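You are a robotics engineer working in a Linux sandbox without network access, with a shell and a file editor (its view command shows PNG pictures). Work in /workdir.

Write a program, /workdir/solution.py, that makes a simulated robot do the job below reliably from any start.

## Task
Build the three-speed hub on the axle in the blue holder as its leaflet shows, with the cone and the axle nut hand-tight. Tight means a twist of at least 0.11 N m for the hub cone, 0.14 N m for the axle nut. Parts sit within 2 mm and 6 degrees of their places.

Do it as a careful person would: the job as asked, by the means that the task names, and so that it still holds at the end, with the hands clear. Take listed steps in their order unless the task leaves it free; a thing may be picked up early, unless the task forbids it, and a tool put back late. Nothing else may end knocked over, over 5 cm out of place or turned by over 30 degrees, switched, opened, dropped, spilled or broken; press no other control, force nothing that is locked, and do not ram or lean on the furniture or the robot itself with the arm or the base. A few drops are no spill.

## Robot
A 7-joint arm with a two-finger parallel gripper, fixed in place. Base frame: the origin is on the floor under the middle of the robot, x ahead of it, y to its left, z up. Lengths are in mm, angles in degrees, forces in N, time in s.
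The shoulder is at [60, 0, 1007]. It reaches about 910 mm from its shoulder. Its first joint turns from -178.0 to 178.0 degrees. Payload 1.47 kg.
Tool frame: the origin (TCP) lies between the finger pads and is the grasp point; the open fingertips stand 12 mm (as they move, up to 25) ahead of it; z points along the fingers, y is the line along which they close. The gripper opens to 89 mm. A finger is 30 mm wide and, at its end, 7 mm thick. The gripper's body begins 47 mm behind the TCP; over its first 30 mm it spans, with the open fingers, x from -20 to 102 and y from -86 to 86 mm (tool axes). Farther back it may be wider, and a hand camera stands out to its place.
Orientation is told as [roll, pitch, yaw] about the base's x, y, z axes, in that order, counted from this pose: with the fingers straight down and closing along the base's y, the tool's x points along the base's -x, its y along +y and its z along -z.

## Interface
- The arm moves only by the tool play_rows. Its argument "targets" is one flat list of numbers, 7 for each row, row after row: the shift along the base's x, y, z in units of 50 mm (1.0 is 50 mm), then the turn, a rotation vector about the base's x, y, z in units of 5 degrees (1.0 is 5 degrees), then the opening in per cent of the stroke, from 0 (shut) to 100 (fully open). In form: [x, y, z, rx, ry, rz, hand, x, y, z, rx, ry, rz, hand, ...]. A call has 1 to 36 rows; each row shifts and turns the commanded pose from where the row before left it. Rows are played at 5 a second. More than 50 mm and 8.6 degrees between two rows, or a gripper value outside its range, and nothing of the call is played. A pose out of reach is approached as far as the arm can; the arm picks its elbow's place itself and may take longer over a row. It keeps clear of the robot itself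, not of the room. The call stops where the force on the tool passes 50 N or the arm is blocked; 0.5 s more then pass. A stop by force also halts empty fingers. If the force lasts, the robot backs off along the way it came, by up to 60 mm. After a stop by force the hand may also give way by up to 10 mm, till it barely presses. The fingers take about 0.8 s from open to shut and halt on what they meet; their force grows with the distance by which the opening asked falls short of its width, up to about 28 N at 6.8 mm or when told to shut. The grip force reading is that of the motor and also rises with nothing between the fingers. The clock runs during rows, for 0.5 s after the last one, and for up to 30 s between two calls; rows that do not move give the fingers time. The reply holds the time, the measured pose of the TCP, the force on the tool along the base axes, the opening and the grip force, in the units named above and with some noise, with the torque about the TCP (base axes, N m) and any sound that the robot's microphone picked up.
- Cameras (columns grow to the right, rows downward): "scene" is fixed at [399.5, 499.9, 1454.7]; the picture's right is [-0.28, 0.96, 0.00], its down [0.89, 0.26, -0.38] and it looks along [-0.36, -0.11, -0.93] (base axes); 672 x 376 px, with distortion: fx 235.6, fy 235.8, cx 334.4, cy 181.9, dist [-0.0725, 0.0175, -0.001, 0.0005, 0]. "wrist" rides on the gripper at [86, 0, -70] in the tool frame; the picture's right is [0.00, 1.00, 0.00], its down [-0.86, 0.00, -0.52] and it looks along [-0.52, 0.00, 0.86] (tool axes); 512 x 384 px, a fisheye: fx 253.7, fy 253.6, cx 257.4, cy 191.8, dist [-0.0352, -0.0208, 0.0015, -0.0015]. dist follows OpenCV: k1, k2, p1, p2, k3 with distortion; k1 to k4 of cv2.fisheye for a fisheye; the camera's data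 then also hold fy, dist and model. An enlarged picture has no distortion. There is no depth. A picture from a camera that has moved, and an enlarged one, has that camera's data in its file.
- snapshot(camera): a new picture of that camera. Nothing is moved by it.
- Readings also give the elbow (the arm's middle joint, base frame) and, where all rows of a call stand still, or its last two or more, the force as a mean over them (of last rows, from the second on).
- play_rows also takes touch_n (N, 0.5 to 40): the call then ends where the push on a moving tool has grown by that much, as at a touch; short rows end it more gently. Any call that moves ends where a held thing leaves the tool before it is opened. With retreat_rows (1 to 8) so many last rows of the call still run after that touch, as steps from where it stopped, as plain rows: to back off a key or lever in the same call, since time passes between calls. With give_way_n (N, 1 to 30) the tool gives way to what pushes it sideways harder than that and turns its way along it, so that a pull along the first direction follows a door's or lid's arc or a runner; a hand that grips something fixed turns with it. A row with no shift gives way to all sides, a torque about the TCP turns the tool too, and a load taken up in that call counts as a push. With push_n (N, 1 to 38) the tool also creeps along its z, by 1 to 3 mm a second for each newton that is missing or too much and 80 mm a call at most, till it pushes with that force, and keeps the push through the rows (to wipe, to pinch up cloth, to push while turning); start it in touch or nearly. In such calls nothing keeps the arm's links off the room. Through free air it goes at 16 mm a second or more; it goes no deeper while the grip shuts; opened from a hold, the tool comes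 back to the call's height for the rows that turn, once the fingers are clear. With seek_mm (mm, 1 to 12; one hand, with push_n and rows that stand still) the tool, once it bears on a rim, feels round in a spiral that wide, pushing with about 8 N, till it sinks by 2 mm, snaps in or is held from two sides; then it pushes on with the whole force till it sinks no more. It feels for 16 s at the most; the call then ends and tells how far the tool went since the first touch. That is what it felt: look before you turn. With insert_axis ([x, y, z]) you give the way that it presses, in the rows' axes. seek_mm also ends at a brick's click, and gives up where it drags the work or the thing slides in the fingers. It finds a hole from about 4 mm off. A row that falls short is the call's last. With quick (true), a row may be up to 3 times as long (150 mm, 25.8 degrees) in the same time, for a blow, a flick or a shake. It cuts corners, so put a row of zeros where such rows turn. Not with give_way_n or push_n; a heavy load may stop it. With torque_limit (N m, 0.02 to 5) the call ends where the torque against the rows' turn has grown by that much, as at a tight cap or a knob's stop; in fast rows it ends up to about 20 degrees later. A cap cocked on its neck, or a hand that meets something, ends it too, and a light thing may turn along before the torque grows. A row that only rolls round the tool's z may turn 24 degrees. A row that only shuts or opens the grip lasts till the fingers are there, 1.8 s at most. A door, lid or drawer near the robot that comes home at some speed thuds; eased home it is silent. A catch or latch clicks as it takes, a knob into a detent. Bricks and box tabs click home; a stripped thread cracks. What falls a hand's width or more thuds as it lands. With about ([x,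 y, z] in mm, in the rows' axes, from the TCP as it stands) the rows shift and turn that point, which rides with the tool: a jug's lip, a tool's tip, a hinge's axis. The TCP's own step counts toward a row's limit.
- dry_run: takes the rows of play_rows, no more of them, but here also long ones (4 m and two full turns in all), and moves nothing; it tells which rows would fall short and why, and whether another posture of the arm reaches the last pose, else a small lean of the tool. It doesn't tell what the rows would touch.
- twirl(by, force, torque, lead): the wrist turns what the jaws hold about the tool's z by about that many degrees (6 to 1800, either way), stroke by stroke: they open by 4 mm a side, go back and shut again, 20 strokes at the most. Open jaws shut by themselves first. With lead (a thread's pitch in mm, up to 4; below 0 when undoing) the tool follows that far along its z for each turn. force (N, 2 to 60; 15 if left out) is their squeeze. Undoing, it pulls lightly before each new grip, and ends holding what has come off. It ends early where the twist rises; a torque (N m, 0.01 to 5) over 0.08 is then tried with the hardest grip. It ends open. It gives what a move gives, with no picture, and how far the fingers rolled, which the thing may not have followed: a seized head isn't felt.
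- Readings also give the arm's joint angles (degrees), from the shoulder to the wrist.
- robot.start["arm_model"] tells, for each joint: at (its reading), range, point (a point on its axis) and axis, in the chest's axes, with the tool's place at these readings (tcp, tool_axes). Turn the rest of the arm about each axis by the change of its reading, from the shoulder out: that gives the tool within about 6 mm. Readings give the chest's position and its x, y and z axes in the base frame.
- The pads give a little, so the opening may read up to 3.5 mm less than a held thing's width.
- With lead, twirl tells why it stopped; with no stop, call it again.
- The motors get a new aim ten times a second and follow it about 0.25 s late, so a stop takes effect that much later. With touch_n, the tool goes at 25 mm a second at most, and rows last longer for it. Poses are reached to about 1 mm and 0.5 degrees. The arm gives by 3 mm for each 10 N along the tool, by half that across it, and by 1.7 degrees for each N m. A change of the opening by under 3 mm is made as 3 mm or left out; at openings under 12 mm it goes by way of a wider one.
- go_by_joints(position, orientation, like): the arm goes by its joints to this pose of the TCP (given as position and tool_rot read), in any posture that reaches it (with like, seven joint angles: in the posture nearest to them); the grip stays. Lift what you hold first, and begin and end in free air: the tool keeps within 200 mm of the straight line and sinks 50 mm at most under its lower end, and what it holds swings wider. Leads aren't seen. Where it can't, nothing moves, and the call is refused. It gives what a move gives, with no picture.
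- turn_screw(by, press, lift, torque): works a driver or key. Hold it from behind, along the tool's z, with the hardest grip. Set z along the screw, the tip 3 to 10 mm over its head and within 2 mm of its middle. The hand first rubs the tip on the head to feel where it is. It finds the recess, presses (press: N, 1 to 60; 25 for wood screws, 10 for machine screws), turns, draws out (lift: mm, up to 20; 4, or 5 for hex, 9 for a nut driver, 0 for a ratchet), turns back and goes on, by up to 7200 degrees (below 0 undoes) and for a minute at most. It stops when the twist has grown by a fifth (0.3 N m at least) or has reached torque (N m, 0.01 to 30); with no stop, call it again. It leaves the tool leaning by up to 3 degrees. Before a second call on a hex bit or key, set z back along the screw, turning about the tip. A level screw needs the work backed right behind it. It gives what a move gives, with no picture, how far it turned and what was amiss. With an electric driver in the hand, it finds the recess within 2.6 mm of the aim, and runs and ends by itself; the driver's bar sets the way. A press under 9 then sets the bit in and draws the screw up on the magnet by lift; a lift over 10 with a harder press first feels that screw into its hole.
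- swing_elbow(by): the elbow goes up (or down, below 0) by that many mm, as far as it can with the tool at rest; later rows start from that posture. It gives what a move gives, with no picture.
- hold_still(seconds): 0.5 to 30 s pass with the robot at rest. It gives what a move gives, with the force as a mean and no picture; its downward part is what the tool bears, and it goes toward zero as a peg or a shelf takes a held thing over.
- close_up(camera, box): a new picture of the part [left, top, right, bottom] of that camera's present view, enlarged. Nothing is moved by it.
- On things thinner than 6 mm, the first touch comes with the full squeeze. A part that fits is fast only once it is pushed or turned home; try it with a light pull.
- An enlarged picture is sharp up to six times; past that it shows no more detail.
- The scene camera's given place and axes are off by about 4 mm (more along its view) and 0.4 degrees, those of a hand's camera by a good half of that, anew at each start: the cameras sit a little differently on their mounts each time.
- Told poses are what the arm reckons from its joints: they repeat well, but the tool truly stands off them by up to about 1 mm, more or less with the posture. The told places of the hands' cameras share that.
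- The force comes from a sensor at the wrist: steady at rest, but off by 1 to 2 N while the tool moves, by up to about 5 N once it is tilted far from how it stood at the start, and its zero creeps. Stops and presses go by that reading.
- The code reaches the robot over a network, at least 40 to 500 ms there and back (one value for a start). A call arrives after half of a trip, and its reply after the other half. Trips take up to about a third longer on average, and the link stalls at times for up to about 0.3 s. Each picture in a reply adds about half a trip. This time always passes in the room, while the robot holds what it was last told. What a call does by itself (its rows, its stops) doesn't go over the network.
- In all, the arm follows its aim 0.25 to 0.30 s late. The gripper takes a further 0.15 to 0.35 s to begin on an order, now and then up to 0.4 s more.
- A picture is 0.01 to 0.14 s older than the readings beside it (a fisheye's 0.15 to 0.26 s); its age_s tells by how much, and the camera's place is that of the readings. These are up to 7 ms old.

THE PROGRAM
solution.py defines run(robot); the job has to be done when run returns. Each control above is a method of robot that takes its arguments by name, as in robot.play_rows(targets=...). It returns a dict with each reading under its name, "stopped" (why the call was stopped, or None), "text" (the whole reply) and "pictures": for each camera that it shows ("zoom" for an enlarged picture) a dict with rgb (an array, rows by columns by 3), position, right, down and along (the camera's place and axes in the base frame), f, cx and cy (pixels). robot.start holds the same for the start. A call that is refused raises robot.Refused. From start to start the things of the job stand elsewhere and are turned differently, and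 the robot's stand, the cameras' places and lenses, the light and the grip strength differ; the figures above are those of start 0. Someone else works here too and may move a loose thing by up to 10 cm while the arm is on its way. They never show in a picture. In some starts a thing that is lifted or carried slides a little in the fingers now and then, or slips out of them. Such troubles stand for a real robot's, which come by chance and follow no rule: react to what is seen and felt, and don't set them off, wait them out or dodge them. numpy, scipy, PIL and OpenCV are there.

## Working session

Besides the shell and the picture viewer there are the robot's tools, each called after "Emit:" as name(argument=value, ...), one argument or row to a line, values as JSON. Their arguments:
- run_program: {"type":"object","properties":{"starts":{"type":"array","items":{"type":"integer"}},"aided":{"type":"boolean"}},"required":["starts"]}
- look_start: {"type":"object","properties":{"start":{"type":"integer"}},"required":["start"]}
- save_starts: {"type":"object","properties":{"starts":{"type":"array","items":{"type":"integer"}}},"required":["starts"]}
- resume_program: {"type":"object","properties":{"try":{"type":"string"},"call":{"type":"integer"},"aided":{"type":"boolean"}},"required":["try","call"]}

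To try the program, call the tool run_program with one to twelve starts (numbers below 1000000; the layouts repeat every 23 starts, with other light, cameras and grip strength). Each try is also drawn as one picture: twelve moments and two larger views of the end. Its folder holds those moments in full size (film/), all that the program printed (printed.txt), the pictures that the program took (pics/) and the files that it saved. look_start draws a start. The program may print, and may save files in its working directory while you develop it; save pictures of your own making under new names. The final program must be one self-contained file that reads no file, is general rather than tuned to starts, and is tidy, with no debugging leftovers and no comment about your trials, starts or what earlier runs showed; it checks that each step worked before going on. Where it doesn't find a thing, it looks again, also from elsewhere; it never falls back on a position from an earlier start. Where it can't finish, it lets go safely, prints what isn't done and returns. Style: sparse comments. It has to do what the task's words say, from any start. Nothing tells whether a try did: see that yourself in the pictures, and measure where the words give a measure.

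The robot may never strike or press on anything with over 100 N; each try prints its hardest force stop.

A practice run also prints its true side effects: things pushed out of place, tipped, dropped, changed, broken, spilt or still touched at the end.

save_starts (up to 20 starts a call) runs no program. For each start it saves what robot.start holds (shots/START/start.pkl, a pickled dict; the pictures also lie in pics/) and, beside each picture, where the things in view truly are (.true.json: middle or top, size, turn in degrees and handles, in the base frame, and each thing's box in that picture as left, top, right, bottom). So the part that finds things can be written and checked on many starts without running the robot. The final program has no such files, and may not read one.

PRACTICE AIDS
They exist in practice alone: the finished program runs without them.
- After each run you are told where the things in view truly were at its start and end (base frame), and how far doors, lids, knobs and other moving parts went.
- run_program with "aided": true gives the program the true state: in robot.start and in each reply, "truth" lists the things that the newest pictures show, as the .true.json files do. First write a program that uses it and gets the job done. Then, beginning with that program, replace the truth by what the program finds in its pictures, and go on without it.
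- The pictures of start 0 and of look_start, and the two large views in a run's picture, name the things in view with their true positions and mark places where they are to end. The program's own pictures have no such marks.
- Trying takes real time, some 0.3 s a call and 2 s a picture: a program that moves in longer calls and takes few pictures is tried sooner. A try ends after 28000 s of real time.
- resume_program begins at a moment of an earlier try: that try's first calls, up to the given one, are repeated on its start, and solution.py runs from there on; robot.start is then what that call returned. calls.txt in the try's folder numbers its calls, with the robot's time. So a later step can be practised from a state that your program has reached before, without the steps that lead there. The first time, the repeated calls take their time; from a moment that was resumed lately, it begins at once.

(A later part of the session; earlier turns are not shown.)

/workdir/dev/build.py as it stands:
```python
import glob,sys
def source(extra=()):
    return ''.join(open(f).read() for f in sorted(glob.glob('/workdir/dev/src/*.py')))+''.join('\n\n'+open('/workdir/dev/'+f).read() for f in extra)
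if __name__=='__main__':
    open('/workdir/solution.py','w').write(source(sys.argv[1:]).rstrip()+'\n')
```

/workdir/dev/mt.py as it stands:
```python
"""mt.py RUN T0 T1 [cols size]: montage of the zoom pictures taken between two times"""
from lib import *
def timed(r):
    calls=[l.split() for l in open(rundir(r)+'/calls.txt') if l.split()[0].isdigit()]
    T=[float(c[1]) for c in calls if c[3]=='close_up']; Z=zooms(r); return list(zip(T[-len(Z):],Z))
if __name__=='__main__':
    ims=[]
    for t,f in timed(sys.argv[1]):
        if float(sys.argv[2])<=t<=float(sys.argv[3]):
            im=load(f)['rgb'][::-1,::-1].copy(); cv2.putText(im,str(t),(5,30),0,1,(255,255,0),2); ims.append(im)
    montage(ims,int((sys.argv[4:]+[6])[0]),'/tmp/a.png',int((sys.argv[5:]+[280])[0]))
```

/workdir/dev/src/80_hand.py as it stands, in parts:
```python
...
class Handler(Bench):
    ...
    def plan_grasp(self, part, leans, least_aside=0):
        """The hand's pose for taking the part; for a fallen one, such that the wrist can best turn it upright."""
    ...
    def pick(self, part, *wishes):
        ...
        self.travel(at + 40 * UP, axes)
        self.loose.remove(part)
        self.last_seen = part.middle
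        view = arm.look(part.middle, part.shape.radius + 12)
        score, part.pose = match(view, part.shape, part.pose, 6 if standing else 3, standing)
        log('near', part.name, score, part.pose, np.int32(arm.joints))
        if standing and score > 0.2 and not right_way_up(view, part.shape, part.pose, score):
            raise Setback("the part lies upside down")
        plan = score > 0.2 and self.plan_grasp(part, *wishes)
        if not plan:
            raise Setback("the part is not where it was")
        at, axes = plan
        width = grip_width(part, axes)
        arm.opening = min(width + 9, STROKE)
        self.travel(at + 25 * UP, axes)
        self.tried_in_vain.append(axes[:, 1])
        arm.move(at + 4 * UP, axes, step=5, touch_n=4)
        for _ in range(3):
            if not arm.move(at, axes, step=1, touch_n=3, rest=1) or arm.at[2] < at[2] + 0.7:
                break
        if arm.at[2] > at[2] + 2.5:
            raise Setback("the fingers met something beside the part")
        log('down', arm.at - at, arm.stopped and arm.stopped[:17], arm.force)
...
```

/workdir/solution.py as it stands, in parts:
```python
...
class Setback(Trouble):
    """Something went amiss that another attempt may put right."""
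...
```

```bash
cd /workdir/dev; cat src/40_arm.py; sed -n '/def fly/,/def find_holder/p' src/70_bench.py
```

```text
# ---- Arm ----

CAMERA = vec(86, 0, -70)
PALM = 47.0
STROKE = 88.8


class Trouble(Exception):
    """The job cannot go on."""


class Setback(Trouble):
    """Something went amiss that another attempt may put right."""


def tip_reach(width):
    """How far the fingertips stand ahead of the TCP at this opening."""
    return np.sqrt(54.67 ** 2 - ((width - 18.8) / 2) ** 2) - 29.87


def hand_axes(facing, lean=0.0):
    """Fingers down with the camera on the side of facing; lean swings the fingertips to that side."""
    return turn([0, 0, facing]) @ turn([0, -lean, 0]) @ OVER


def hand_points(width):
    """Points that fill the fingers, their links, the body and the camera, in the tool's frame."""
    tip, half = tip_reach(width), width / 2
    boxes = [((-15, half, tip - 8), (15, half + 7, tip), 3.5), ((-15, half, -25), (15, half + 16, tip - 8), 6),
             ((-15, half, -75), (15, 54 + 0.38 * width, -25), 9), ((-27, 0, -80), (30, 52, -PALM), 9),
             ((-58, 0, -120), (-30, 18, -81), 9), ((30, 0, -120), (108, 16, -64), 9),
             ((-45, 0, -290), (45, 52, -80), 15)]
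    points = np.vstack([np.stack(np.meshgrid(*[np.linspace(a, b, int((b - a) / step) + 2) for a, b in zip(low, high)]),
                                 -1).reshape(-1, 3) for low, high, step in boxes])
    return np.vstack([points, points * (1, -1, 1)])


class Arm:
    def __init__(self, robot):
        self.robot = robot
        self.mount = np.zeros(6)
        self.note(robot.start)
        self.aim, self.aim_axes = self.at.copy(), self.axes.copy()
        self.opening = STROKE
        self.held_width = 0.0
        self.lens, self.camera_places, self.camera_facings = robot.start["pictures"]["wrist"], [], []
        self.note_camera(View(self.lens))
        joints = np.array(robot.start["arm_model"]["point"])
        self.shoulder = joints[0] + robot.start["chest position"]
        self.upper_arm, self.forearm = np.linalg.norm(joints[[3, 5]] - joints[[1, 3]], axis=1)
        self.span = self.upper_arm + self.forearm
        hand = np.array(robot.start["arm_model"]["tcp"]) - joints[5]
        self.hand_length = abs(hand @ robot.start["arm_model"]["axis"][6])
        self.hand_offset = np.sqrt(hand @ hand - self.hand_length ** 2)

    def note(self, reply):
        self.reply = reply
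        self.at = np.array(reply["position"], float)
        self.axes = Rotation.from_euler("xyz", reply["tool_rot"], degrees=True).as_matrix() @ hand_axes(180)
        self.force = np.array(reply["force"], float)
        self.twist = reply["ft_torque"][2]
        self.width = reply["grip_width"]
        self.joints = reply["joint angles"]
        self.stopped = reply["stopped"]

    def note_camera(self, view):
        self.camera_places.append((view.picture["position"] - self.at) @ self.axes)
        self.camera_facings.append(self.axes.T @ view.told_axes)

    def call(self, control, **arguments):
        """Runs a control after which the commanded pose is where the tool stands."""
        self.note(getattr(self.robot, control)(**arguments))
        self.aim, self.aim_axes = self.at.copy(), self.axes.copy()

    def outward(self, point):
        return bearing(point[:2] - self.shoulder[:2])

    def wrist_angle(self, at, axes):
        return wrap(self.outward(at - self.hand_length * axes[:, 2]) - bearing(axes[:, 1]) - 90)

    def wrist(self, at, axes):
        flange = at - self.hand_length * axes[:, 2]
        inward = np.cross(axes[:, 2], np.cross(self.shoulder - flange, axes[:, 2]))
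        return flange + self.hand_offset * inward / (np.linalg.norm(inward) + 1e-6)

    def stretch(self, at, axes):
        return np.linalg.norm(self.wrist(at, axes) - self.shoulder)

    def reaches(self, at, axes, spare=6.0):
        return (apart(self.wrist(at, axes), self.shoulder) > 190 and self.stretch(at, axes) < self.span - spare
                and abs(self.wrist_angle(at, axes)) < 160)

    def steady(self, at, axes):
        """With the upper arm upright and the hand in line with the forearm, the arm is near a singular posture."""
        stretch, to_wrist = self.stretch(at, axes), self.wrist(at, axes) - self.shoulder
        cosine = (self.upper_arm ** 2 + stretch ** 2 - self.forearm ** 2) / (2 * self.upper_arm * stretch)
        rise = np.arcsin(to_wrist[2] / stretch) + np.arccos(min(1, cosine))
        forearm = to_wrist - self.upper_arm * (np.cos(rise) * heading(bearing(to_wrist)) + np.sin(rise) * UP)
        bend = np.arccos(np.clip(forearm @ axes[:, 2] / np.linalg.norm(forearm), -1, 1))
        return np.hypot(np.degrees(rise) - 80, np.degrees(bend)) > 19

    def forearm_points(self, at, axes):
        wrist = self.wrist(at, axes)
        way = (self.shoulder - wrist) / self.stretch(at, axes)
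        underside = [55 * (np.cross(way, UP) * np.sin(a) - UP * np.cos(a)) for a in np.linspace(-1.5, 1.5, 13)]
        return (wrist + np.arange(-50, 200, 12)[:, None, None] * way + underside).reshape(-1, 3)

    def within_reach(self, at, axes):
        while self.stretch(at, axes) > self.span - 12:
            at = at - 3 * heading(self.outward(at))
        return at

    def follow(self, poses, step=40.0, rest=0, **options):
        """Plays straight rows through (position, axes) poses; tells whether the call was stopped."""
        rows, at, axes = [], self.aim, self.aim_axes
        hand = float(np.clip(100 * self.opening / STROKE, 0, 100))
        for next_at, next_axes in poses:
            shift, swing = next_at - at, turn_between(axes, next_axes)
            count = int(max(1, np.ceil(np.linalg.norm(shift) / step), np.ceil(np.linalg.norm(swing) / 8)))
            rows += [[*(shift / count / 50), *(swing / count / 5), hand]] * count
            at, axes = next_at, next_axes
        rows += [[0, 0, 0, 0, 0, 0, hand]] * rest
        for batch in np.array_split(rows, -(-len(rows) // 36)):
            self.note(self.robot.play_rows(targets=batch.ravel().tolist(), **options))
            if self.stopped:
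                break
        if self.stopped and shift.any():
            at = at + shift * ((self.at - at) @ shift) / (shift @ shift)
        if (np.linalg.norm(self.at - at) > 4 or np.linalg.norm(turn_between(self.axes, axes)) > 2
                or "the measured one" in (self.stopped or "")):
            at, axes = self.at, self.axes
        self.aim, self.aim_axes = np.array(at, float), axes
        if self.held_width and (self.width < self.held_width - 3.5 or "left the tool" in (self.stopped or "")):
            self.held_width = 0.0
            raise Setback("the part slipped from the fingers")
        return bool(self.stopped)

    def move(self, at, axes=None, **options):
        return self.follow([(np.array(at, float), self.aim_axes if axes is None else axes)], **options)

    def shift(self, by, **options):
        return self.move(self.aim + by, **options)

    def trust_readings(self, share):
        self.aim = self.aim + share * (self.at - self.aim)
        self.aim_axes = turn(share * turn_between(self.aim_axes, self.axes)) @ self.aim_axes

    def swing_to(self, start, end, count=1):
        """Poses between two poses that turn the wrist the way its range allows, and mostly while it leans little."""
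        (at, axes), (end_at, end_axes) = start, end
        facing, end_facing = bearing(axes[:, 1]) + 90, bearing(end_axes[:, 1]) + 90
        lean, end_lean = np.degrees(np.arcsin([axes[2, 0], end_axes[2, 0]]))
        rough = (wrap(self.outward(end_at) - self.outward(at))
                 + self.wrist_angle(at, axes) - self.wrist_angle(end_at, end_axes))
        swing = rough + wrap(end_facing - facing - rough)
        early = np.clip((abs(end_lean) - abs(lean)) / 40, -1, 1)
        pace = np.hypot(swing * (1 + abs(early)), end_lean - lean)
        count = int(max(count, np.linalg.norm(end_at - at) // 30 + 1, pace // 7.5 + 1))
        return [(at + (end_at - at) * k,
                 hand_axes(facing + swing * k * (1 + early * (1 - k)), lean + (end_lean - lean) * k))
                for k in np.arange(1, count) / count] + [end]

    def grip(self, opening):
        self.opening = float(np.clip(opening, 0, STROKE))
        self.move(self.aim, rest=2)

    def settle(self, at, axes, within=0.3, tries=8):
        """Comes down on a pose until it stands there; the joints stick at shorter steps."""
        bias = np.zeros(3)
        for attempt in range(tries):
            dodge = heading(self.outward(at) + 90) * 2.0 * (attempt > 0)
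            self.follow([(at + bias + dodge + 3 * UP, axes), (at + bias + 1.5 * UP, axes), (at + bias, axes)], rest=1)
            if apart(self.at, at) < within * (1 + attempt / tries):
                break
            bias -= (self.at - at) / (attempt + 1.5)

    def snapshot(self, camera):
        return View(self.robot.snapshot(camera=camera)["pictures"][camera], self.mount * (camera == "wrist"))

    def look(self, points, margin):
        """An enlarged wrist picture round these points; the tool's pose is taken anew from its camera."""
        place, facing = np.mean(self.camera_places, 0), Rotation.from_matrix(self.camera_facings).mean().as_matrix()
        camera_axes = self.axes @ facing
        wide = View(dict(self.lens, position=self.at + self.axes @ place, right=camera_axes[:, 0],
                         down=camera_axes[:, 1], along=camera_axes[:, 2]), self.mount)
        rim = np.vstack([camera_axes.T[:2], -camera_axes.T[:2]]) * margin
        pixels = wide.project((np.atleast_2d(points)[:, None] + rim).reshape(-1, 3))
        middle, half = (pixels.min(0) + pixels.max(0)) / 2, max(np.ptp(pixels, axis=0).max() / 2, 42)
        size = np.array(wide.rgb.shape[1::-1])
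        middle = np.clip(middle, 30, size - 30)
        box = [int(v) for v in (*np.maximum(middle - half, 0), *np.minimum(middle + half, size))]
        view = View(self.robot.close_up(camera="wrist", box=box)["pictures"]["zoom"], self.mount)
        self.note_camera(view)
        self.axes = view.told_axes @ facing.T
        self.at = view.picture["position"] - self.axes @ place
        view.screens.append(self.finger_screen())
        return view

    def finger_screen(self):
        at, axes, half, tip = self.at, self.axes, self.width / 2, tip_reach(self.width)

        def hides(points, eye):
            start = (points - at) @ axes
            rays = (eye - at) @ axes - start + 1e-9
            hidden = np.zeros(points.shape[:-1], bool)
            for near, far in ((half - 0.3, half + 14), (-half + 0.3, -half - 14)):
                a, b = (vec(-16.5, near, -60) - start) / rays, (vec(16.5, far, tip + 0.5) - start) / rays
                hidden |= np.maximum(a, b).min(-1) > np.maximum(np.minimum(a, b).max(-1), 0)
            return hidden

        return hides


    def fly(self, at, axes, by_way_of=()):
        """A move through free air."""
        arm = self.arm
        for _ in range(3):
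            path = [*by_way_of, (at, axes)] if by_way_of else arm.swing_to((arm.aim, arm.aim_axes), (at, axes))
            if arm.follow(path, rest=1) and (by_way_of or "force" in arm.stopped):
                break
            by_way_of = ()
            arm.trust_readings(0.3)
            if np.linalg.norm(arm.at - at) < 3 and np.linalg.norm(turn_between(arm.axes, axes)) < 1.5:
                return
            arm.trust_readings(1)
        log('fly failed', arm.stopped, arm.at, at, arm.joints)
        self.untwist()
        raise Setback("the arm does not get to its aim")

    def square_up(self, direction):
        """Brings the arm into its plain posture, high over the bench and facing that way."""
        at = self.arm.shoulder + 420 * heading(direction)
        self.arm.call("go_by_joints", position=[float(at[0]), float(at[1]), float(self.level + 380)],
                      orientation=[0.0, 0.0, float(wrap(direction - 180))], like=[float(direction), 0, 0, 90, 0, 90, 0])

    def untwist(self):
        """The elbow drifts aside over many moves; this takes the hand up and puts the posture right."""
        arm = self.arm
        arm.move(arm.within_reach(np.r_[arm.aim[:2], max(arm.aim[2], self.level + 260)], arm.aim_axes))
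        self.square_up(arm.outward(arm.at))

    def overlook(self, target, distance, radius, least_slant=0, aside=0):
        """A picture of the bench round the target, from as nearly straight above as the arm reaches."""
        arm, facing = self.arm, self.arm.outward(target)
        for distance in range(distance, 450, 25):
            for slant in range(least_slant, 60, 3):
                axes = hand_axes(facing, 16 + slant)
                eye = target + turn([0, 0, facing]) @ turn([0, -slant, 0]) @ vec(0, aside, 1) * distance
                at = eye - axes @ CAMERA
                if arm.stretch(at, axes) < arm.span - 15:
                    break
            if self.fixtures is None or self.headroom(self.heights(10), hand_points(60), at, axes) > 12:
                break
        (self.fly if self.fixtures is None else self.travel)(at, axes)
        view = arm.look(target, radius)
        if self.axle is not None:
            view.screens.append(screen_of(np.r_[self.axle, 0, 0, 0], *self.hub_tubes()))
        return view

    def holder_guesses(self):
        for picture in self.arm.robot.start["pictures"].values():
            yield from blue_plates(View(picture))[:1]
        for direction in (0, 45, 90, -45, -90, 135, -135):
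            try:
                self.square_up(direction)
            except self.arm.robot.Refused:
                continue
            self.fly(self.arm.aim + 60 * heading(direction), hand_axes(direction, 35))
            for camera in ("wrist", "scene"):
                yield from blue_plates(self.arm.snapshot(camera))[:1]

    def find_holder(self):
```

```bash
cd /workdir/dev; cp -r src /tmp/src_before_room; python3 - <<'EOF'
p='src/80_hand.py'
s=open(p).read()
a='''        plan = score > 0.2 and self.plan_grasp(part, *wishes)
        if not plan:
            raise Setback("the part is not where it was")
'''
b='''        plan = score > 0.2 and self.plan_grasp(part, *wishes)
        if not plan and score > 0.5:
            self.loose, self.last_seen = [part] + self.loose, None
            raise Setback("the part has to be taken another way")
        if not plan:
            raise Setback("the part is not where it was")
'''
assert s.count(a)==1
open(p,'w').write(s.replace(a,b))
EOF
python3 build.py; timeout 500 python3 mock.py 036_start24 | tail -5; python3 final.py; python3 -c "
import ast;ast.parse(open('/workdir/solution.py').read());print('ok')"; grep -n "log(\|open(\|truth\|checkpoint\|truly\|pickle\|imwrite" ../solution.py
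```

```text
The hub cone stands a twist of 0.16 N m.
The axle nut stands a twist of 0.22 N m.
ok 340 calls 705 s sim 18 s cpu
1799 lines
ok
352:        return np.log(smooth + 20)
765:    ratio = np.log((cv2.GaussianBlur(rgb.astype(np.float32), (0, 0), 0.8) + 2) / np.float32(mat + 2))
```

```bash
cd /workdir; wc -l solution.py; md5sum solution.py; ls runs | tail -3; grep -c "has to be taken another way" solution.py
```

```text
1799 solution.py
7d261e838ece3b6ba8e2f6677536550e  solution.py
048_start87
048_start88
048_start89
1
```

Emit:
run_program(
  starts=[90,91,92,93,94,95,96,97,98,99,100,101],
)

```text
start 90: the program ran to its end; ended at 1338 s after 534 calls; force stops 0; side effects: none; picture: runs/049_start90/film.png
truly, at the start (base frame, mm): small ball cage middle [590.0, 94.0, 761.0], turned -117.0 degrees; sprocket driver middle [479.0, -124.0, 753.0], turned -135.0 degrees; large ball cage middle [773.0, -103.0, 743.0], turned 68.0 degrees; ball ring middle [643.0, -81.0, 747.0], turned 105.0 degrees; sliding clutch middle [744.0, 68.0, 744.0], turned -12.0 degrees; planet carrier middle [797.0, -13.0, 751.0], turned 18.0 degrees; planet gear middle [408.0, -167.0, 744.0], turned 174.0 degrees; planet gear middle [441.0, -210.0, 744.0], turned 2.0 degrees; planet gear middle [380.0, -200.0, 744.0], turned -105.0 degrees; gear ring middle [340.0, -137.0, 746.0], turned 52.0 degrees; carrier cover middle [571.0, -306.0, 745.0], turned 126.0 degrees; thrust washer middle [548.0, 12.0, 760.0], turned -117.0 degrees; hub shell middle [472.0, -390.0, 774.0], turned -54.0 degrees; small ball cage middle [569.0, 53.0, 761.0], turned -117.0 degrees; hub cone middle [433.0, -37.0, 747.0], turned 94.0 degrees; axle nut middle [354.0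, -323.0, 744.0], turned 97.0 degrees
truly, at the end (base frame, mm): sprocket driver middle [583.0, -180.0, 795.0], turned -148.0 degrees; ball ring middle [584.0, -180.0, 799.0], turned 84.0 degrees; hub shell middle [583.0, -180.0, 835.0], turned -29.0 degrees; small ball cage middle [583.0, -180.0, 862.0], turned -163.0 degrees; lock washer middle [584.0, -181.0, 878.0], turned 145.0 degrees; hub cone middle [583.0, -180.0, 869.0], turned 81.0 degrees; axle nut middle [583.0, -180.0, 883.0], turned 85.0 degrees; hub leaflet middle [757.0, -362.0, 873.0], turned -134.0 degrees; long peg board middle [559.0, 32.0, 751.0], turned -117.0 degrees
The hub cone stands a twist of 0.18 N m.
The axle nut stands a twist of 0.30 N m.
The hub is built; the cone and the axle nut are tight.

start 91: the program ran to its end; ended at 1120 s after 561 calls; force stops 0; side effects: none; picture: runs/049_start91/film.png
truly, at the start (base frame, mm): small ball cage middle [392.0, 215.0, 761.0], turned -42.0 degrees; sprocket driver middle [279.0, 259.0, 753.0], turned -122.0 degrees; large ball cage middle [638.0, 224.0, 743.0], turned -13.0 degrees; ball ring middle [567.0, 301.0, 747.0], turned 103.0 degrees; clutch sleeve middle [552.0, 412.0, 745.0], turned 112.0 degrees; sliding clutch middle [447.0, 27.0, 744.0], turned 136.0 degrees; planet carrier middle [415.0, 337.0, 751.0], turned 150.0 degrees; sun gear middle [570.0, 71.0, 744.0], turned 86.0 degrees; planet gear middle [707.0, 195.0, 744.0], turned -44.0 degrees; planet gear middle [816.0, 108.0, 744.0], turned -94.0 degrees; planet gear middle [584.0, -109.0, 744.0], turned -6.0 degrees; gear ring middle [674.0, -149.0, 746.0], turned -55.0 degrees; carrier cover middle [576.0, 6.0, 745.0], turned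 -52.0 degrees; thrust washer middle [460.0, 152.0, 760.0], turned -42.0 degrees; hub shell middle [680.0, -1.0, 774.0], turned -137.0 degrees; small ball cage middle [426.0, 183.0, 761.0], turned -42.0 degrees
truly, at the end (base frame, mm): small ball cage middle [639.0, 124.0, 862.0], turned -24.0 degrees; sprocket driver middle [640.0, 124.0, 795.0], turned -158.0 degrees; ball ring middle [640.0, 124.0, 799.0], turned 75.0 degrees; hub shell middle [639.0, 124.0, 835.0], turned -125.0 degrees; lock washer middle [640.0, 123.0, 878.0], turned -35.0 degrees; hub cone middle [640.0, 124.0, 869.0], turned -71.0 degrees; axle nut middle [640.0, 124.0, 883.0], turned -165.0 degrees; hub leaflet middle [830.0, 284.0, 873.0], turned -44.0 degrees; long peg board middle [443.0, 168.0, 751.0], turned -42.0 degrees
large ball cage: the fingers did not close on the part
The hub cone stands a twist of 0.19 N m.
The axle nut stands a twist of 0.26 N m.
The hub is built; the cone and the axle nut are tight.

start 92: the program ran to its end; ended at 1241 s after 584 calls; force stops 0; side effects: none; picture: runs/049_start92/film.png
truly, at the start (base frame, mm): small ball cage middle [417.0, 605.0, 761.0], turned -98.0 degrees; sprocket driver middle [525.0, 671.0, 753.0], turned -114.0 degrees; large ball cage middle [590.0, 570.0, 743.0], turned 91.0 degrees; ball ring middle [690.0, 380.0, 747.0], turned -100.0 degrees; sliding clutch middle [676.0, 510.0, 744.0], turned 27.0 degrees; planet carrier middle [575.0, 460.0, 751.0], turned -56.0 degrees; planet gear middle [408.0, 304.0, 744.0], turned 134.0 degrees; planet gear middle [408.0, 340.0, 744.0], turned 180.0 degrees; gear ring middle [538.0, 196.0, 746.0], turned 117.0 degrees; carrier cover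 middle [491.0, 359.0, 745.0], turned -55.0 degrees; thrust washer middle [405.0, 514.0, 760.0], turned -98.0 degrees; hub shell middle [654.0, 87.0, 774.0], turned -158.0 degrees; small ball cage middle [411.0, 560.0, 761.0], turned -98.0 degrees; lock washer middle [399.0, 469.0, 760.0], turned -98.0 degrees; hub cone middle [472.0, 296.0, 747.0], turned 66.0 degrees; axle nut middle [377.0, 241.0, 744.0], turned 100.0 degrees
truly, at the end (base frame, mm): sprocket driver middle [590.0, 335.0, 795.0], turned -139.0 degrees; hub shell middle [591.0, 336.0, 835.0], turned -134.0 degrees; small ball cage middle [590.0, 335.0, 862.0], turned -125.0 degrees; lock washer middle [590.0, 335.0, 878.0], turned -134.0 degrees; hub cone middle [590.0, 335.0, 869.0], turned 42.0 degrees; axle nut middle [590.0, 335.0, 883.0], turned 95.0 degrees; hub leaflet middle [841.0, 324.0, 873.0], turned -89.0 degrees; long peg board middle [408.0, 537.0, 751.0], turned -98.0 degrees
The hub cone stands a twist of 0.20 N m.
The axle nut stands a twist of 0.23 N m.
The hub is built; the cone and the axle nut are tight.

start 93: the program ran to its end; ended at 1386 s after 567 calls; force stops 0; side effects: none; picture: runs/049_start93/film.png
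truly, at the start (base frame, mm): small ball cage middle [78.0, 549.0, 761.0], turned -39.0 degrees; sprocket driver middle [231.0, 378.0, 753.0], turned 40.0 degrees; large ball cage middle [51.0, 646.0, 743.0], turned 80.0 degrees; ball ring middle [235.0, 559.0, 747.0], turned -147.0 degrees; clutch sleeve middle [469.0, 485.0, 745.0], turned 87.0 degrees; sliding clutch middle [284.0, 655.0, 744.0], turned -100.0 degrees; planet carrier middle [254.0, 762.0, 751.0], turned -47.0 degrees; sun gear middle [357.0, 387.0, 744.0], turned 117.0 degrees; planet gear middle [426.0, 527.0, 744.0], turned 49.0 degrees; planet gear middle [482.0, 306.0, 744.0], turned -8.0 degrees; planet gear middle [412.0, 425.0, 744.0], turned 84.0 degrees; gear ring middle [371.0, 269.0, 746.0], turned -155.0 degrees; carrier cover middle [454.0, 366.0, 745.0], turned 34.0 degrees; thrust washer middle [149.0, 491.0, 760.0], turned -39.0 degrees; hub shell middle [596.0, 339.0, 774.0], turned 119.0 degrees; small ball cage middle [114.0, 520.0, 761.0], turned -39.0 degrees
truly, at the end (base frame, mm): sprocket driver middle [357.0, 477.0, 795.0], turned 31.0 degrees; ball ring middle [357.0, 478.0, 799.0], turned -171.0 degrees; hub shell middle [356.0, 477.0, 835.0], turned 145.0 degrees; small ball cage middle [357.0, 477.0, 862.0], turned -87.0 degrees; lock washer middle [357.0, 478.0, 878.0], turned -106.0 degrees; hub cone middle [357.0, 477.0, 869.0], turned 108.0 degrees; axle nut middle [357.0, 477.0, 883.0], turned 172.0 degrees; hub leaflet middle [548.0, 651.0, 873.0], turned -44.0 degrees; long peg board middle [132.0, 506.0, 751.0], turned -39.0 degrees
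hub shell: the part has shifted in the fingers
The hub cone stands a twist of 0.18 N m.
The axle nut stands a twist of 0.26 N m.
The hub is built; the cone and the axle nut are tight.

start 94: the program ran to its end; ended at 1291 s after 639 calls; force stops 0; side effects: none; picture: runs/049_start94/film.png
truly, at the start (base frame, mm): small ball cage middle [452.0, 82.0, 761.0], turned -53.0 degrees; sprocket driver middle [536.0, 136.0, 753.0], turned -114.0 degrees; large ball cage middle [346.0, 198.0, 743.0], turned 92.0 degrees; ball ring middle [688.0, 164.0, 747.0], turned 110.0 degrees; clutch sleeve middle [661.0, 311.0, 745.0], turned 132.0 degrees; sliding clutch middle [608.0, 76.0, 744.0], turned -109.0 degrees; planet carrier middle [597.0, 230.0, 751.0], turned -129.0 degrees; sun gear middle [460.0, 214.0, 744.0], turned 169.0 degrees; gear ring middle [779.0, -51.0, 746.0], turned 2.0 degrees; carrier cover middle [720.0, -108.0, 745.0], turned 40.0 degrees; thrust washer middle [508.0, 9.0, 760.0], turned -53.0 degrees; hub shell middle [848.0, -160.0, 774.0], turned -118.0 degrees; small ball cage middle [480.0, 45.0, 761.0], turned -53.0 degrees; lock washer middle [536.0, -28.0, 760.0], turned -53.0 degrees; hub cone middle [839.0, 91.0, 747.0], turned 16.0 degrees
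truly, at the end (base frame, mm): small ball cage middle [710.0, 53.0, 862.0], turned -30.0 degrees; sprocket driver middle [710.0, 53.0, 795.0], turned -126.0 degrees; ball ring middle [710.0, 53.0, 799.0], turned 90.0 degrees; hub shell middle [710.0, 53.0, 835.0], turned -102.0 degrees; lock washer middle [710.0, 53.0, 878.0], turned -52.0 degrees; hub cone middle [711.0, 53.0, 869.0], turned 24.0 degrees; axle nut middle [711.0, 53.0, 883.0], turned 65.0 degrees; hub leaflet middle [915.0, 212.0, 873.0], turned -45.0 degrees; long peg board middle [494.0, 27.0, 751.0], turned -53.0 degrees
sliding clutch: the part slipped from the fingers
planet gear: the part slipped from the fingers
The hub cone stands a twist of 0.19 N m.
The axle nut stands a twist of 0.24 N m.
The hub is built; the cone and the axle nut are tight.

start 95: the program ran to its end; ended at 1199 s after 600 calls; force stops 0; side effects: none; picture: runs/049_start95/film.png
truly, at the start (base frame, mm): small ball cage middle [442.0, 428.0, 761.0], turned -92.0 degrees; sprocket driver middle [560.0, 537.0, 753.0], turned -176.0 degrees; large ball cage middle [487.0, 217.0, 743.0], turned 39.0 degrees; ball ring middle [617.0, 320.0, 747.0], turned 108.0 degrees; clutch sleeve middle [548.0, 386.0, 745.0], turned 175.0 degrees; sliding clutch middle [702.0, 375.0, 744.0], turned -112.0 degrees; planet carrier middle [693.0, 453.0, 751.0], turned 1.0 degrees; sun gear middle [506.0, 383.0, 744.0], turned 22.0 degrees; planet gear middle [446.0, 26.0, 744.0], turned 152.0 degrees; planet gear middle [380.0, 240.0, 744.0], turned 3.0 degrees; planet gear middle [529.0, -18.0, 744.0], turned -179.0 degrees; gear ring middle [600.0, 58.0, 746.0], turned -39.0 degrees; carrier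 cover middle [695.0, 225.0, 745.0], turned -67.0 degrees; thrust washer middle [439.0, 336.0, 760.0], turned -92.0 degrees; hub shell middle [453.0, 100.0, 774.0], turned -25.0 degrees; small ball cage middle [440.0, 382.0, 761.0], turned -92.0 degrees
truly, at the end (base frame, mm): sprocket driver middle [590.0, 186.0, 795.0], turned 153.0 degrees; ball ring middle [590.0, 186.0, 799.0], turned 87.0 degrees; hub shell middle [589.0, 186.0, 835.0], turned -20.0 degrees; small ball cage middle [589.0, 185.0, 862.0], turned -128.0 degrees; lock washer middle [590.0, 185.0, 878.0], turned 47.0 degrees; hub cone middle [590.0, 185.0, 869.0], turned -100.0 degrees; axle nut middle [590.0, 185.0, 883.0], turned 143.0 degrees; hub leaflet middle [839.0, 185.0, 873.0], turned -90.0 degrees; long peg board middle [440.0, 358.0, 751.0], turned -92.0 degrees
The hub cone stands a twist of 0.18 N m.
The axle nut stands a twist of 0.24 N m.
The hub is built; the cone and the axle nut are tight.

start 96: the program ran to its end; ended at 1439 s after 589 calls; force stops 0; side effects: none; picture: runs/049_start96/film.png
truly, at the start (base frame, mm): small ball cage middle [45.0, 554.0, 761.0], turned -46.0 degrees; sprocket driver middle [239.0, 766.0, 753.0], turned 48.0 degrees; large ball cage middle [113.0, 720.0, 743.0], turned 104.0 degrees; ball ring middle [384.0, 352.0, 747.0], turned -158.0 degrees; clutch sleeve middle [323.0, 270.0, 745.0], turned -44.0 degrees; sliding clutch middle [231.0, 550.0, 744.0], turned -9.0 degrees; planet carrier middle [207.0, 654.0, 751.0], turned 53.0 degrees; sun gear middle [97.0, 655.0, 744.0], turned 72.0 degrees; planet gear middle [429.0, 525.0, 744.0], turned -112.0 degrees; planet gear middle [513.0, 209.0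, 744.0], turned 151.0 degrees; planet gear middle [269.0, 583.0, 744.0], turned 78.0 degrees; gear ring middle [300.0, 420.0, 746.0], turned -175.0 degrees; carrier cover middle [682.0, 415.0, 745.0], turned -73.0 degrees; thrust washer middle [109.0, 488.0, 760.0], turned -46.0 degrees; hub shell middle [480.0, 429.0, 774.0], turned -85.0 degrees; small ball cage middle [77.0, 521.0, 761.0], turned -46.0 degrees
truly, at the end (base frame, mm): sprocket driver middle [357.0, 477.0, 795.0], turned 31.0 degrees; ball ring middle [357.0, 478.0, 799.0], turned -137.0 degrees; planet carrier middle [357.0, 478.0, 838.0], turned 35.0 degrees; gear ring middle [357.0, 477.0, 836.0], turned 173.0 degrees; carrier cover middle [357.0, 478.0, 847.0], turned -85.0 degrees; thrust washer middle [357.0, 478.0, 854.0], turned -115.0 degrees; small ball cage middle [77.0, 521.0, 761.0], turned -46.0 degrees; lock washer middle [141.0, 455.0, 760.0], turned -46.0 degrees; hub cone middle [204.0, 406.0, 747.0], turned 46.0 degrees; axle nut middle [599.0, 351.0, 744.0], turned 42.0 degrees; pedal dust cap middle [-25.0, 704.0, 756.0], turned -45.0 degrees; race cup middle [25.0, 781.0, 745.0], turned -45.0 degrees; spindle nut middle [-78.0, 757.0, 743.0], turned -45.0 degrees; rod nut middle [-21.0, 827.0, 744.0], turned -45.0 degrees; pedal cone middle [-113.0, 806.0, 747.0], turned -45.0 degrees; outer plate middle [110.0, 831.0, 753.0], turned -45.0 degrees
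planet gear: the fingers did not close on the part
planet gear: the part slipped from the fingers
carrier cover: the part slipped from the fingers
hub shell: the part slipped from the fingers
Stopped: the hub shell was not found. Not fitted: hub shell, small ball cage, hub cone, lock washer, axle nut.

start 97: the program ran to its end; ended at 1120 s after 538 calls; force stops 0; side effects: none; picture: runs/049_start97/film.png
truly, at the start (base frame, mm): small ball cage middle [419.0, 461.0, 761.0], turned -84.0 degrees; sprocket driver middle [536.0, 410.0, 753.0], turned 12.0 degrees; large ball cage middle [468.0, 58.0, 743.0], turned -73.0 degrees; ball ring middle [665.0, 101.0, 747.0], turned 16.0 degrees; sliding clutch middle [608.0, 276.0, 744.0], turned 41.0 degrees; planet carrier middle [770.0, 485.0, 751.0], turned 178.0 degrees; planet gear middle [438.0, 252.0, 744.0], turned -14.0 degrees; planet gear middle [397.0, 1.0, 744.0], turned 118.0 degrees; gear ring middle [559.0, -71.0, 746.0], turned 71.0 degrees; carrier cover middle [393.0, 116.0, 745.0], turned -51.0 degrees; thrust washer middle [428.0, 369.0, 760.0], turned -84.0 degrees; hub shell middle [669.0, -45.0, 774.0], turned -70.0 degrees; small ball cage middle [423.0, 415.0, 761.0], turned -84.0 degrees; lock washer middle [433.0, 323.0, 760.0], turned -84.0 degrees; hub cone middle [484.0, 139.0, 747.0], turned 109.0 degrees; axle nut middle [525.0, 94.0, 744.0], turned -155.0 degrees
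truly, at the end (base frame, mm): sprocket driver middle [590.0, 186.0, 795.0], turned -7.0 degrees; hub shell middle [590.0, 186.0, 835.0], turned -47.0 degrees; small ball cage middle [590.0, 186.0, 862.0], turned -124.0 degrees; lock washer middle [590.0, 185.0, 878.0], turned 75.0 degrees; hub cone middle [590.0, 185.0, 869.0], turned 140.0 degrees; axle nut middle [590.0, 185.0, 883.0], turned -174.0 degrees; hub leaflet middle [834.0, 167.0, 873.0], turned -91.0 degrees; long peg board middle [426.0, 392.0, 751.0], turned -84.0 degrees
The hub cone stands a twist of 0.19 N m.
The axle nut stands a twist of 0.33 N m.
The hub is built; the cone and the axle nut are tight.

start 98: the program ran to its end; ended at 1112 s after 561 calls; force stops 0; side effects: none; picture: runs/049_start98/film.png
truly, at the start (base frame, mm): small ball cage middle [362.0, 403.0, 761.0], turned -94.0 degrees; sprocket driver middle [494.0, 493.0, 753.0], turned 12.0 degrees; large ball cage middle [386.0, 193.0, 743.0], turned -82.0 degrees; ball ring middle [539.0, 315.0, 747.0], turned 139.0 degrees; clutch sleeve middle [483.0, 54.0, 745.0], turned 73.0 degrees; sliding clutch middle [636.0, 466.0, 744.0], turned -93.0 degrees; planet carrier middle [385.0, 478.0, 751.0], turned 64.0 degrees; sun gear middle [619.0, 271.0, 744.0], turned -4.0 degrees; planet gear middle [465.0, 121.0, 744.0], turned -59.0 degrees; planet gear middle [459.0, 219.0, 744.0], turned -132.0 degrees; planet gear middle [332.0, 104.0, 744.0], turned -125.0 degrees; gear ring middle [468.0, -28.0, 746.0], turned 75.0 degrees; carrier cover middle [408.0, 103.0, 745.0], turned -130.0 degrees; thrust washer middle [355.0, 311.0, 760.0], turned -94.0 degrees; hub shell middle [576.0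, -72.0, 774.0], turned -136.0 degrees; small ball cage middle [358.0, 357.0, 761.0], turned -94.0 degrees
truly, at the end (base frame, mm): sprocket driver middle [540.0, 185.0, 795.0], turned -17.0 degrees; ball ring middle [540.0, 185.0, 799.0], turned 117.0 degrees; hub shell middle [540.0, 184.0, 835.0], turned -107.0 degrees; small ball cage middle [540.0, 185.0, 862.0], turned -124.0 degrees; lock washer middle [540.0, 186.0, 878.0], turned -123.0 degrees; hub cone middle [540.0, 185.0, 869.0], turned -116.0 degrees; axle nut middle [540.0, 185.0, 883.0], turned -159.0 degrees; hub leaflet middle [769.0, 227.0, 873.0], turned -90.0 degrees; long peg board middle [357.0, 334.0, 751.0], turned -94.0 degrees
The hub cone stands a twist of 0.18 N m.
The axle nut stands a twist of 0.24 N m.
The hub is built; the cone and the axle nut are tight.

start 99: the program ran to its end; ended at 1251 s after 635 calls; force stops 0; side effects: none; picture: runs/049_start99/film.png
truly, at the start (base frame, mm): small ball cage middle [437.0, 610.0, 761.0], turned -90.0 degrees; sprocket driver middle [537.0, 472.0, 753.0], turned 154.0 degrees; large ball cage middle [428.0, 364.0, 743.0], turned 116.0 degrees; ball ring middle [646.0, 592.0, 747.0], turned 137.0 degrees; clutch sleeve middle [533.0, 217.0, 745.0], turned -2.0 degrees; sliding clutch middle [551.0, 143.0, 744.0], turned -79.0 degrees; planet carrier middle [549.0, 685.0, 751.0], turned -118.0 degrees; sun gear middle [435.0, 693.0, 744.0], turned -169.0 degrees; planet gear middle [678.0, 167.0, 744.0], turned 72.0 degrees; planet gear middle [662.0, 252.0, 744.0], turned -9.0 degrees; planet gear middle [528.0, 250.0, 744.0], turned -78.0 degrees; gear ring middle [632.0, 411.0, 746.0], turned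 -179.0 degrees; carrier cover middle [669.0, 327.0, 745.0], turned 58.0 degrees; thrust washer middle [437.0, 518.0, 760.0], turned -90.0 degrees; hub shell middle [456.0, 142.0, 774.0], turned 173.0 degrees; small ball cage middle [437.0, 564.0, 761.0], turned -90.0 degrees
truly, at the end (base frame, mm): sprocket driver middle [590.0, 335.0, 795.0], turned 143.0 degrees; ball ring middle [591.0, 335.0, 799.0], turned 114.0 degrees; hub shell middle [591.0, 335.0, 835.0], turned -175.0 degrees; small ball cage middle [590.0, 335.0, 862.0], turned -114.0 degrees; lock washer middle [590.0, 335.0, 878.0], turned 63.0 degrees; hub cone middle [590.0, 335.0, 869.0], turned 114.0 degrees; axle nut middle [590.0, 335.0, 883.0], turned 94.0 degrees; hub leaflet middle [830.0, 345.0, 873.0], turned -95.0 degrees; long peg board middle [437.0, 541.0, 751.0], turned -90.0 degrees
hub shell: the part lies upside down
The hub cone stands a twist of 0.18 N m.
The axle nut stands a twist of 0.23 N m.
The hub is built; the cone and the axle nut are tight.

start 100: the program ran to its end; ended at 1289 s after 621 calls; force stops 0; side effects: none; picture: runs/049_start100/film.png
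truly, at the start (base frame, mm): small ball cage middle [567.0, 42.0, 761.0], turned -134.0 degrees; sprocket driver middle [673.0, -35.0, 753.0], turned 176.0 degrees; large ball cage middle [361.0, -144.0, 743.0], turned -117.0 degrees; ball ring middle [626.0, -279.0, 747.0], turned 137.0 degrees; sliding clutch middle [704.0, 68.0, 744.0], turned 140.0 degrees; planet carrier middle [774.0, -103.0, 751.0], turned 136.0 degrees; planet gear middle [333.0, -392.0, 744.0], turned -141.0 degrees; planet gear middle [395.0, -227.0, 744.0], turned -142.0 degrees; planet gear middle [309.0, -323.0, 744.0], turned 35.0 degrees; gear ring middle [264.0, -373.0, 746.0], turned -104.0 degrees; carrier cover middle [445.0, -182.0, 745.0], turned -179.0 degrees; thrust washer middle [503.0, -24.0, 760.0], turned -134.0 degrees; hub shell middle [403.0, -426.0, 774.0], turned 13.0 degrees; small ball cage middle [535.0, 9.0, 761.0], turned -134.0 degrees; lock washer middle [471.0, -57.0, 760.0], turned -134.0 degrees; hub cone middle [437.0, -550.0, 747.0], turned 32.0 degrees
truly, at the end (base frame, mm): sprocket driver middle [512.0, -251.0, 795.0], turned 147.0 degrees; hub shell middle [512.0, -252.0, 835.0], turned 36.0 degrees; small ball cage middle [512.0, -252.0, 862.0], turned -175.0 degrees; lock washer middle [513.0, -252.0, 878.0], turned -170.0 degrees; hub cone middle [513.0, -251.0, 869.0], turned 120.0 degrees; axle nut middle [513.0, -251.0, 883.0], turned -83.0 degrees; hub leaflet middle [701.0, -429.0, 873.0], turned -136.0 degrees; long peg board middle [519.0, -7.0, 751.0], turned -134.0 degrees
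sprocket driver: the part slipped from the fingers
large ball cage: the part has shifted in the fingers
large ball cage: the part slipped from the fingers
ball ring: the part slipped from the fingers
ball ring: the part slipped from the fingers
ball ring: the part is not where it was
The hub cone stands a twist of 0.16 N m.
The axle nut stands a twist of 0.21 N m.
The hub is built; the cone and the axle nut are tight.

start 101: the program ran to its end; ended at 1279 s after 537 calls; force stops 0; side effects: none; picture: runs/049_start101/film.png
truly, at the start (base frame, mm): small ball cage middle [579.0, 46.0, 761.0], turned -135.0 degrees; sprocket driver middle [759.0, -42.0, 753.0], turned -153.0 degrees; large ball cage middle [580.0, -104.0, 743.0], turned -173.0 degrees; ball ring middle [700.0, 138.0, 747.0], turned -5.0 degrees; clutch sleeve middle [492.0, -165.0, 745.0], turned -105.0 degrees; sliding clutch middle [582.0, -306.0, 744.0], turned -120.0 degrees; planet carrier middle [844.0, -107.0, 751.0], turned 169.0 degrees; sun gear middle [741.0, 51.0, 744.0], turned 146.0 degrees; planet gear middle [441.0, -173.0, 744.0], turned 164.0 degrees; planet gear middle [526.0, -137.0, 744.0], turned 113.0 degrees; planet gear middle [420.0, -201.0, 744.0], turned 75.0 degrees; gear ring middle [341.0, -230.0, 746.0], turned 65.0 degrees; carrier cover middle [666.0, -240.0, 745.0], turned 81.0 degrees; thrust washer middle [514.0, -20.0, 760.0], turned -135.0 degrees; hub shell middle [368.0, -377.0, 774.0], turned -162.0 degrees; small ball cage middle [547.0, 13.0, 761.0], turned -135.0 degrees
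truly, at the end (base frame, mm): sprocket driver middle [548.0, -216.0, 795.0], turned -178.0 degrees; hub shell middle [548.0, -215.0, 835.0], turned -135.0 degrees; small ball cage middle [548.0, -216.0, 862.0], turned -170.0 degrees; lock washer middle [548.0, -216.0, 878.0], turned 149.0 degrees; hub cone middle [548.0, -216.0, 869.0], turned 142.0 degrees; axle nut middle [548.0, -216.0, 883.0], turned 85.0 degrees; hub leaflet middle [735.0, -389.0, 873.0], turned -135.0 degrees; long peg board middle [531.0, -3.0, 751.0], turned -135.0 degrees
The hub cone stands a twist of 0.19 N m.
The axle nut stands a twist of 0.26 N m.
The hub is built; the cone and the axle nut are tight.
```

```bash
cd /workdir; cp solution.py dev/solution_049.py; ls runs/049_start96 | head; ls runs/049_start96/pics | wc -l; tail -90 runs/049_start96/calls.txt | cut -c1-170
```

```text
calls.txt
film
film.png
pics
printed.txt
solution.py
364
500 1152.8 s play_rows
501 1153.1 s close_up
502 1161.4 s play_rows
503 1161.8 s close_up
504 1164.6 s play_rows
505 1164.9 s close_up
506 1172.6 s play_rows
507 1172.9 s close_up
508 1179.3 s play_rows
509 1179.6 s close_up
510 1182.4 s play_rows
511 1182.8 s close_up
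512 1190.2 s play_rows
513 1190.6 s close_up
514 1193.3 s play_rows
515 1193.7 s close_up
516 1201.5 s play_rows
517 1201.8 s close_up
518 1208.0 s play_rows
519 1208.4 s close_up
520 1211.2 s play_rows
521 1211.5 s close_up
522 1220.0 s play_rows
523 1220.3 s close_up
524 1223.0 s play_rows
525 1223.4 s close_up
526 1232.1 s play_rows
527 1232.4 s close_up
528 1237.0 s play_rows
529 1237.4 s close_up
530 1242.9 s play_rows
531 1243.4 s close_up
532 1246.2 s play_rows
533 1246.5 s close_up
534 1260.3 s play_rows
535 1260.7 s close_up
536 1265.8 s play_rows
537 1266.1 s close_up
538 1268.9 s play_rows
539 1269.2 s close_up
540 1277.0 s play_rows
541 1277.3 s close_up
542 1280.0 s play_rows
543 1280.4 s close_up
544 1288.0 s play_rows
545 1288.4 s close_up
546 1291.2 s play_rows
547 1291.5 s close_up
548 1300.0 s play_rows
549 1300.3 s close_up
550 1305.5 s play_rows
551 1305.9 s close_up
552 1311.2 s play_rows
553 1311.5 s close_up
554 1314.3 s play_rows
555 1314.7 s close_up
556 1322.7 s play_rows
557 1323.0 s close_up
558 1325.7 s play_rows
559 1326.1 s close_up
560 1336.6 s play_rows
561 1336.9 s close_up
562 1339.7 s play_rows
563 1340.0 s close_up
564 1348.0 s play_rows
565 1348.3 s close_up
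566 1356.6 s play_rows
567 1357.0 s close_up
568 1366.2 s play_rows
569 1366.5 s close_up
570 1369.3 s play_rows
571 1369.7 s close_up
572 1380.2 s play_rows
573 1380.5 s close_up
574 1383.3 s play_rows
575 1383.6 s close_up
576 1387.5 s play_rows
577 1387.8 s close_up
578 1396.9 s play_rows
579 1397.2 s close_up
580 1406.2 s play_rows
581 1406.6 s close_up
582 1416.3 s play_rows
583 1416.6 s close_up
584 1419.4 s play_rows
585 1419.8 s close_up
586 1427.9 s play_rows
587 1428.2 s close_up
588 1437.0 s play_rows
589 1438.5 s play_rows
```

View /workdir/runs/049_start96/film.png

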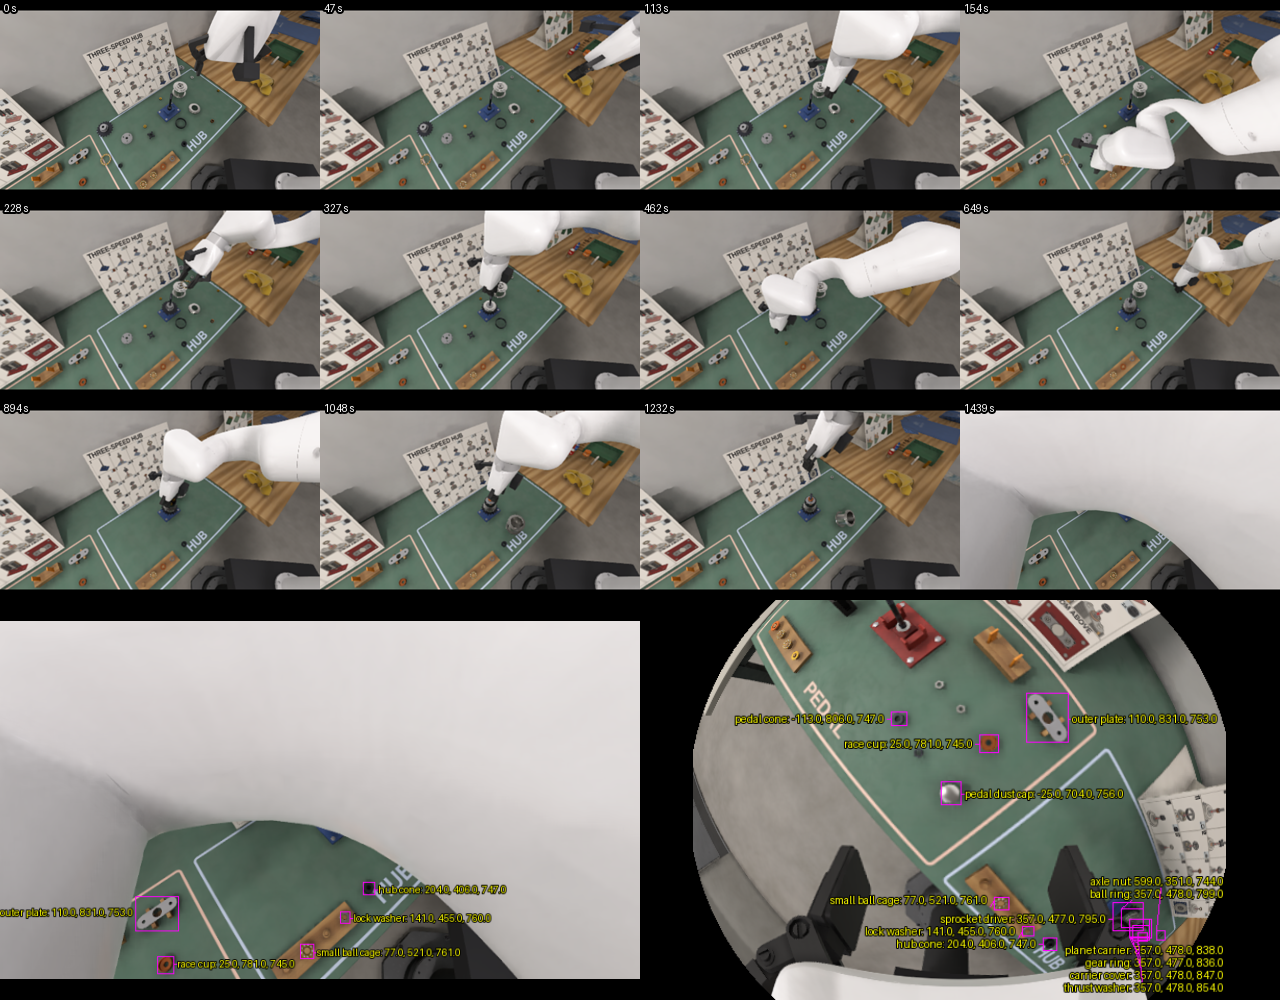

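```bash
cd /workdir/dev; sed -n '470,500p' ../runs/049_start96/calls.txt; ls ../runs/049_start96/pics | sed -n '240,275p' | tr '\n' ' '; python3 mm.py 4 320 049_start96:1050:1160; cat mm.py
```

```text
470 1076.4 s play_rows
471 1078.2 s play_rows
472 1080.3 s play_rows
473 1080.8 s close_up
474 1082.3 s play_rows
475 1088.4 s play_rows
476 1089.7 s play_rows
477 1091.2 s play_rows
478 1093.1 s play_rows
479 1095.8 s play_rows
480 1098.5 s play_rows
481 1102.3 s go_by_joints
482 1105.2 s play_rows
483 1105.5 s close_up
484 1109.6 s play_rows
485 1109.9 s close_up
486 1112.7 s play_rows
487 1113.0 s close_up
488 1121.1 s play_rows
489 1121.4 s close_up
490 1127.3 s play_rows
491 1127.7 s close_up
492 1130.4 s play_rows
493 1130.8 s close_up
494 1138.2 s play_rows
495 1138.6 s close_up
496 1141.4 s play_rows
497 1141.8 s close_up
498 1149.7 s play_rows
499 1150.0 s close_up
500 1152.8 s play_rows
497_zoom.png 502_zoom.json 502_zoom.png 504_zoom.json 504_zoom.png 506_zoom.json 506_zoom.png 509_zoom.json 509_zoom.png 511_zoom.json 511_zoom.png 513_zoom.json 513_zoom.png 515_zoom.json 515_zoom.png 517_zoom.json 517_zoom.png 522_zoom.json 522_zoom.png 533_zoom.json 533_zoom.png 535_zoom.json 535_zoom.png 537_zoom.json 537_zoom.png 539_zoom.json 539_zoom.png 541_zoom.json 541_zoom.png 543_zoom.json 543_zoom.png 545_zoom.json 545_zoom.png 547_zoom.json 547_zoom.png 549_zoom.json """mm.py cols size RUN:T0:T1 ... : montage over several runs"""
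from mt import *
ims=[]
for a in sys.argv[3:]:
    r,t0,t1=a.split(':')
    for t,f in timed(r):
        if float(t0)<=t<=float(t1):
            im=load(f)['rgb'][::-1,::-1].copy(); cv2.putText(im,r.split('start')[-1]+' '+str(t),(5,30),0,1,(255,255,0),2); ims.append(im)
montage(ims,int(sys.argv[1]),'/tmp/a.png',int(sys.argv[2]))
```

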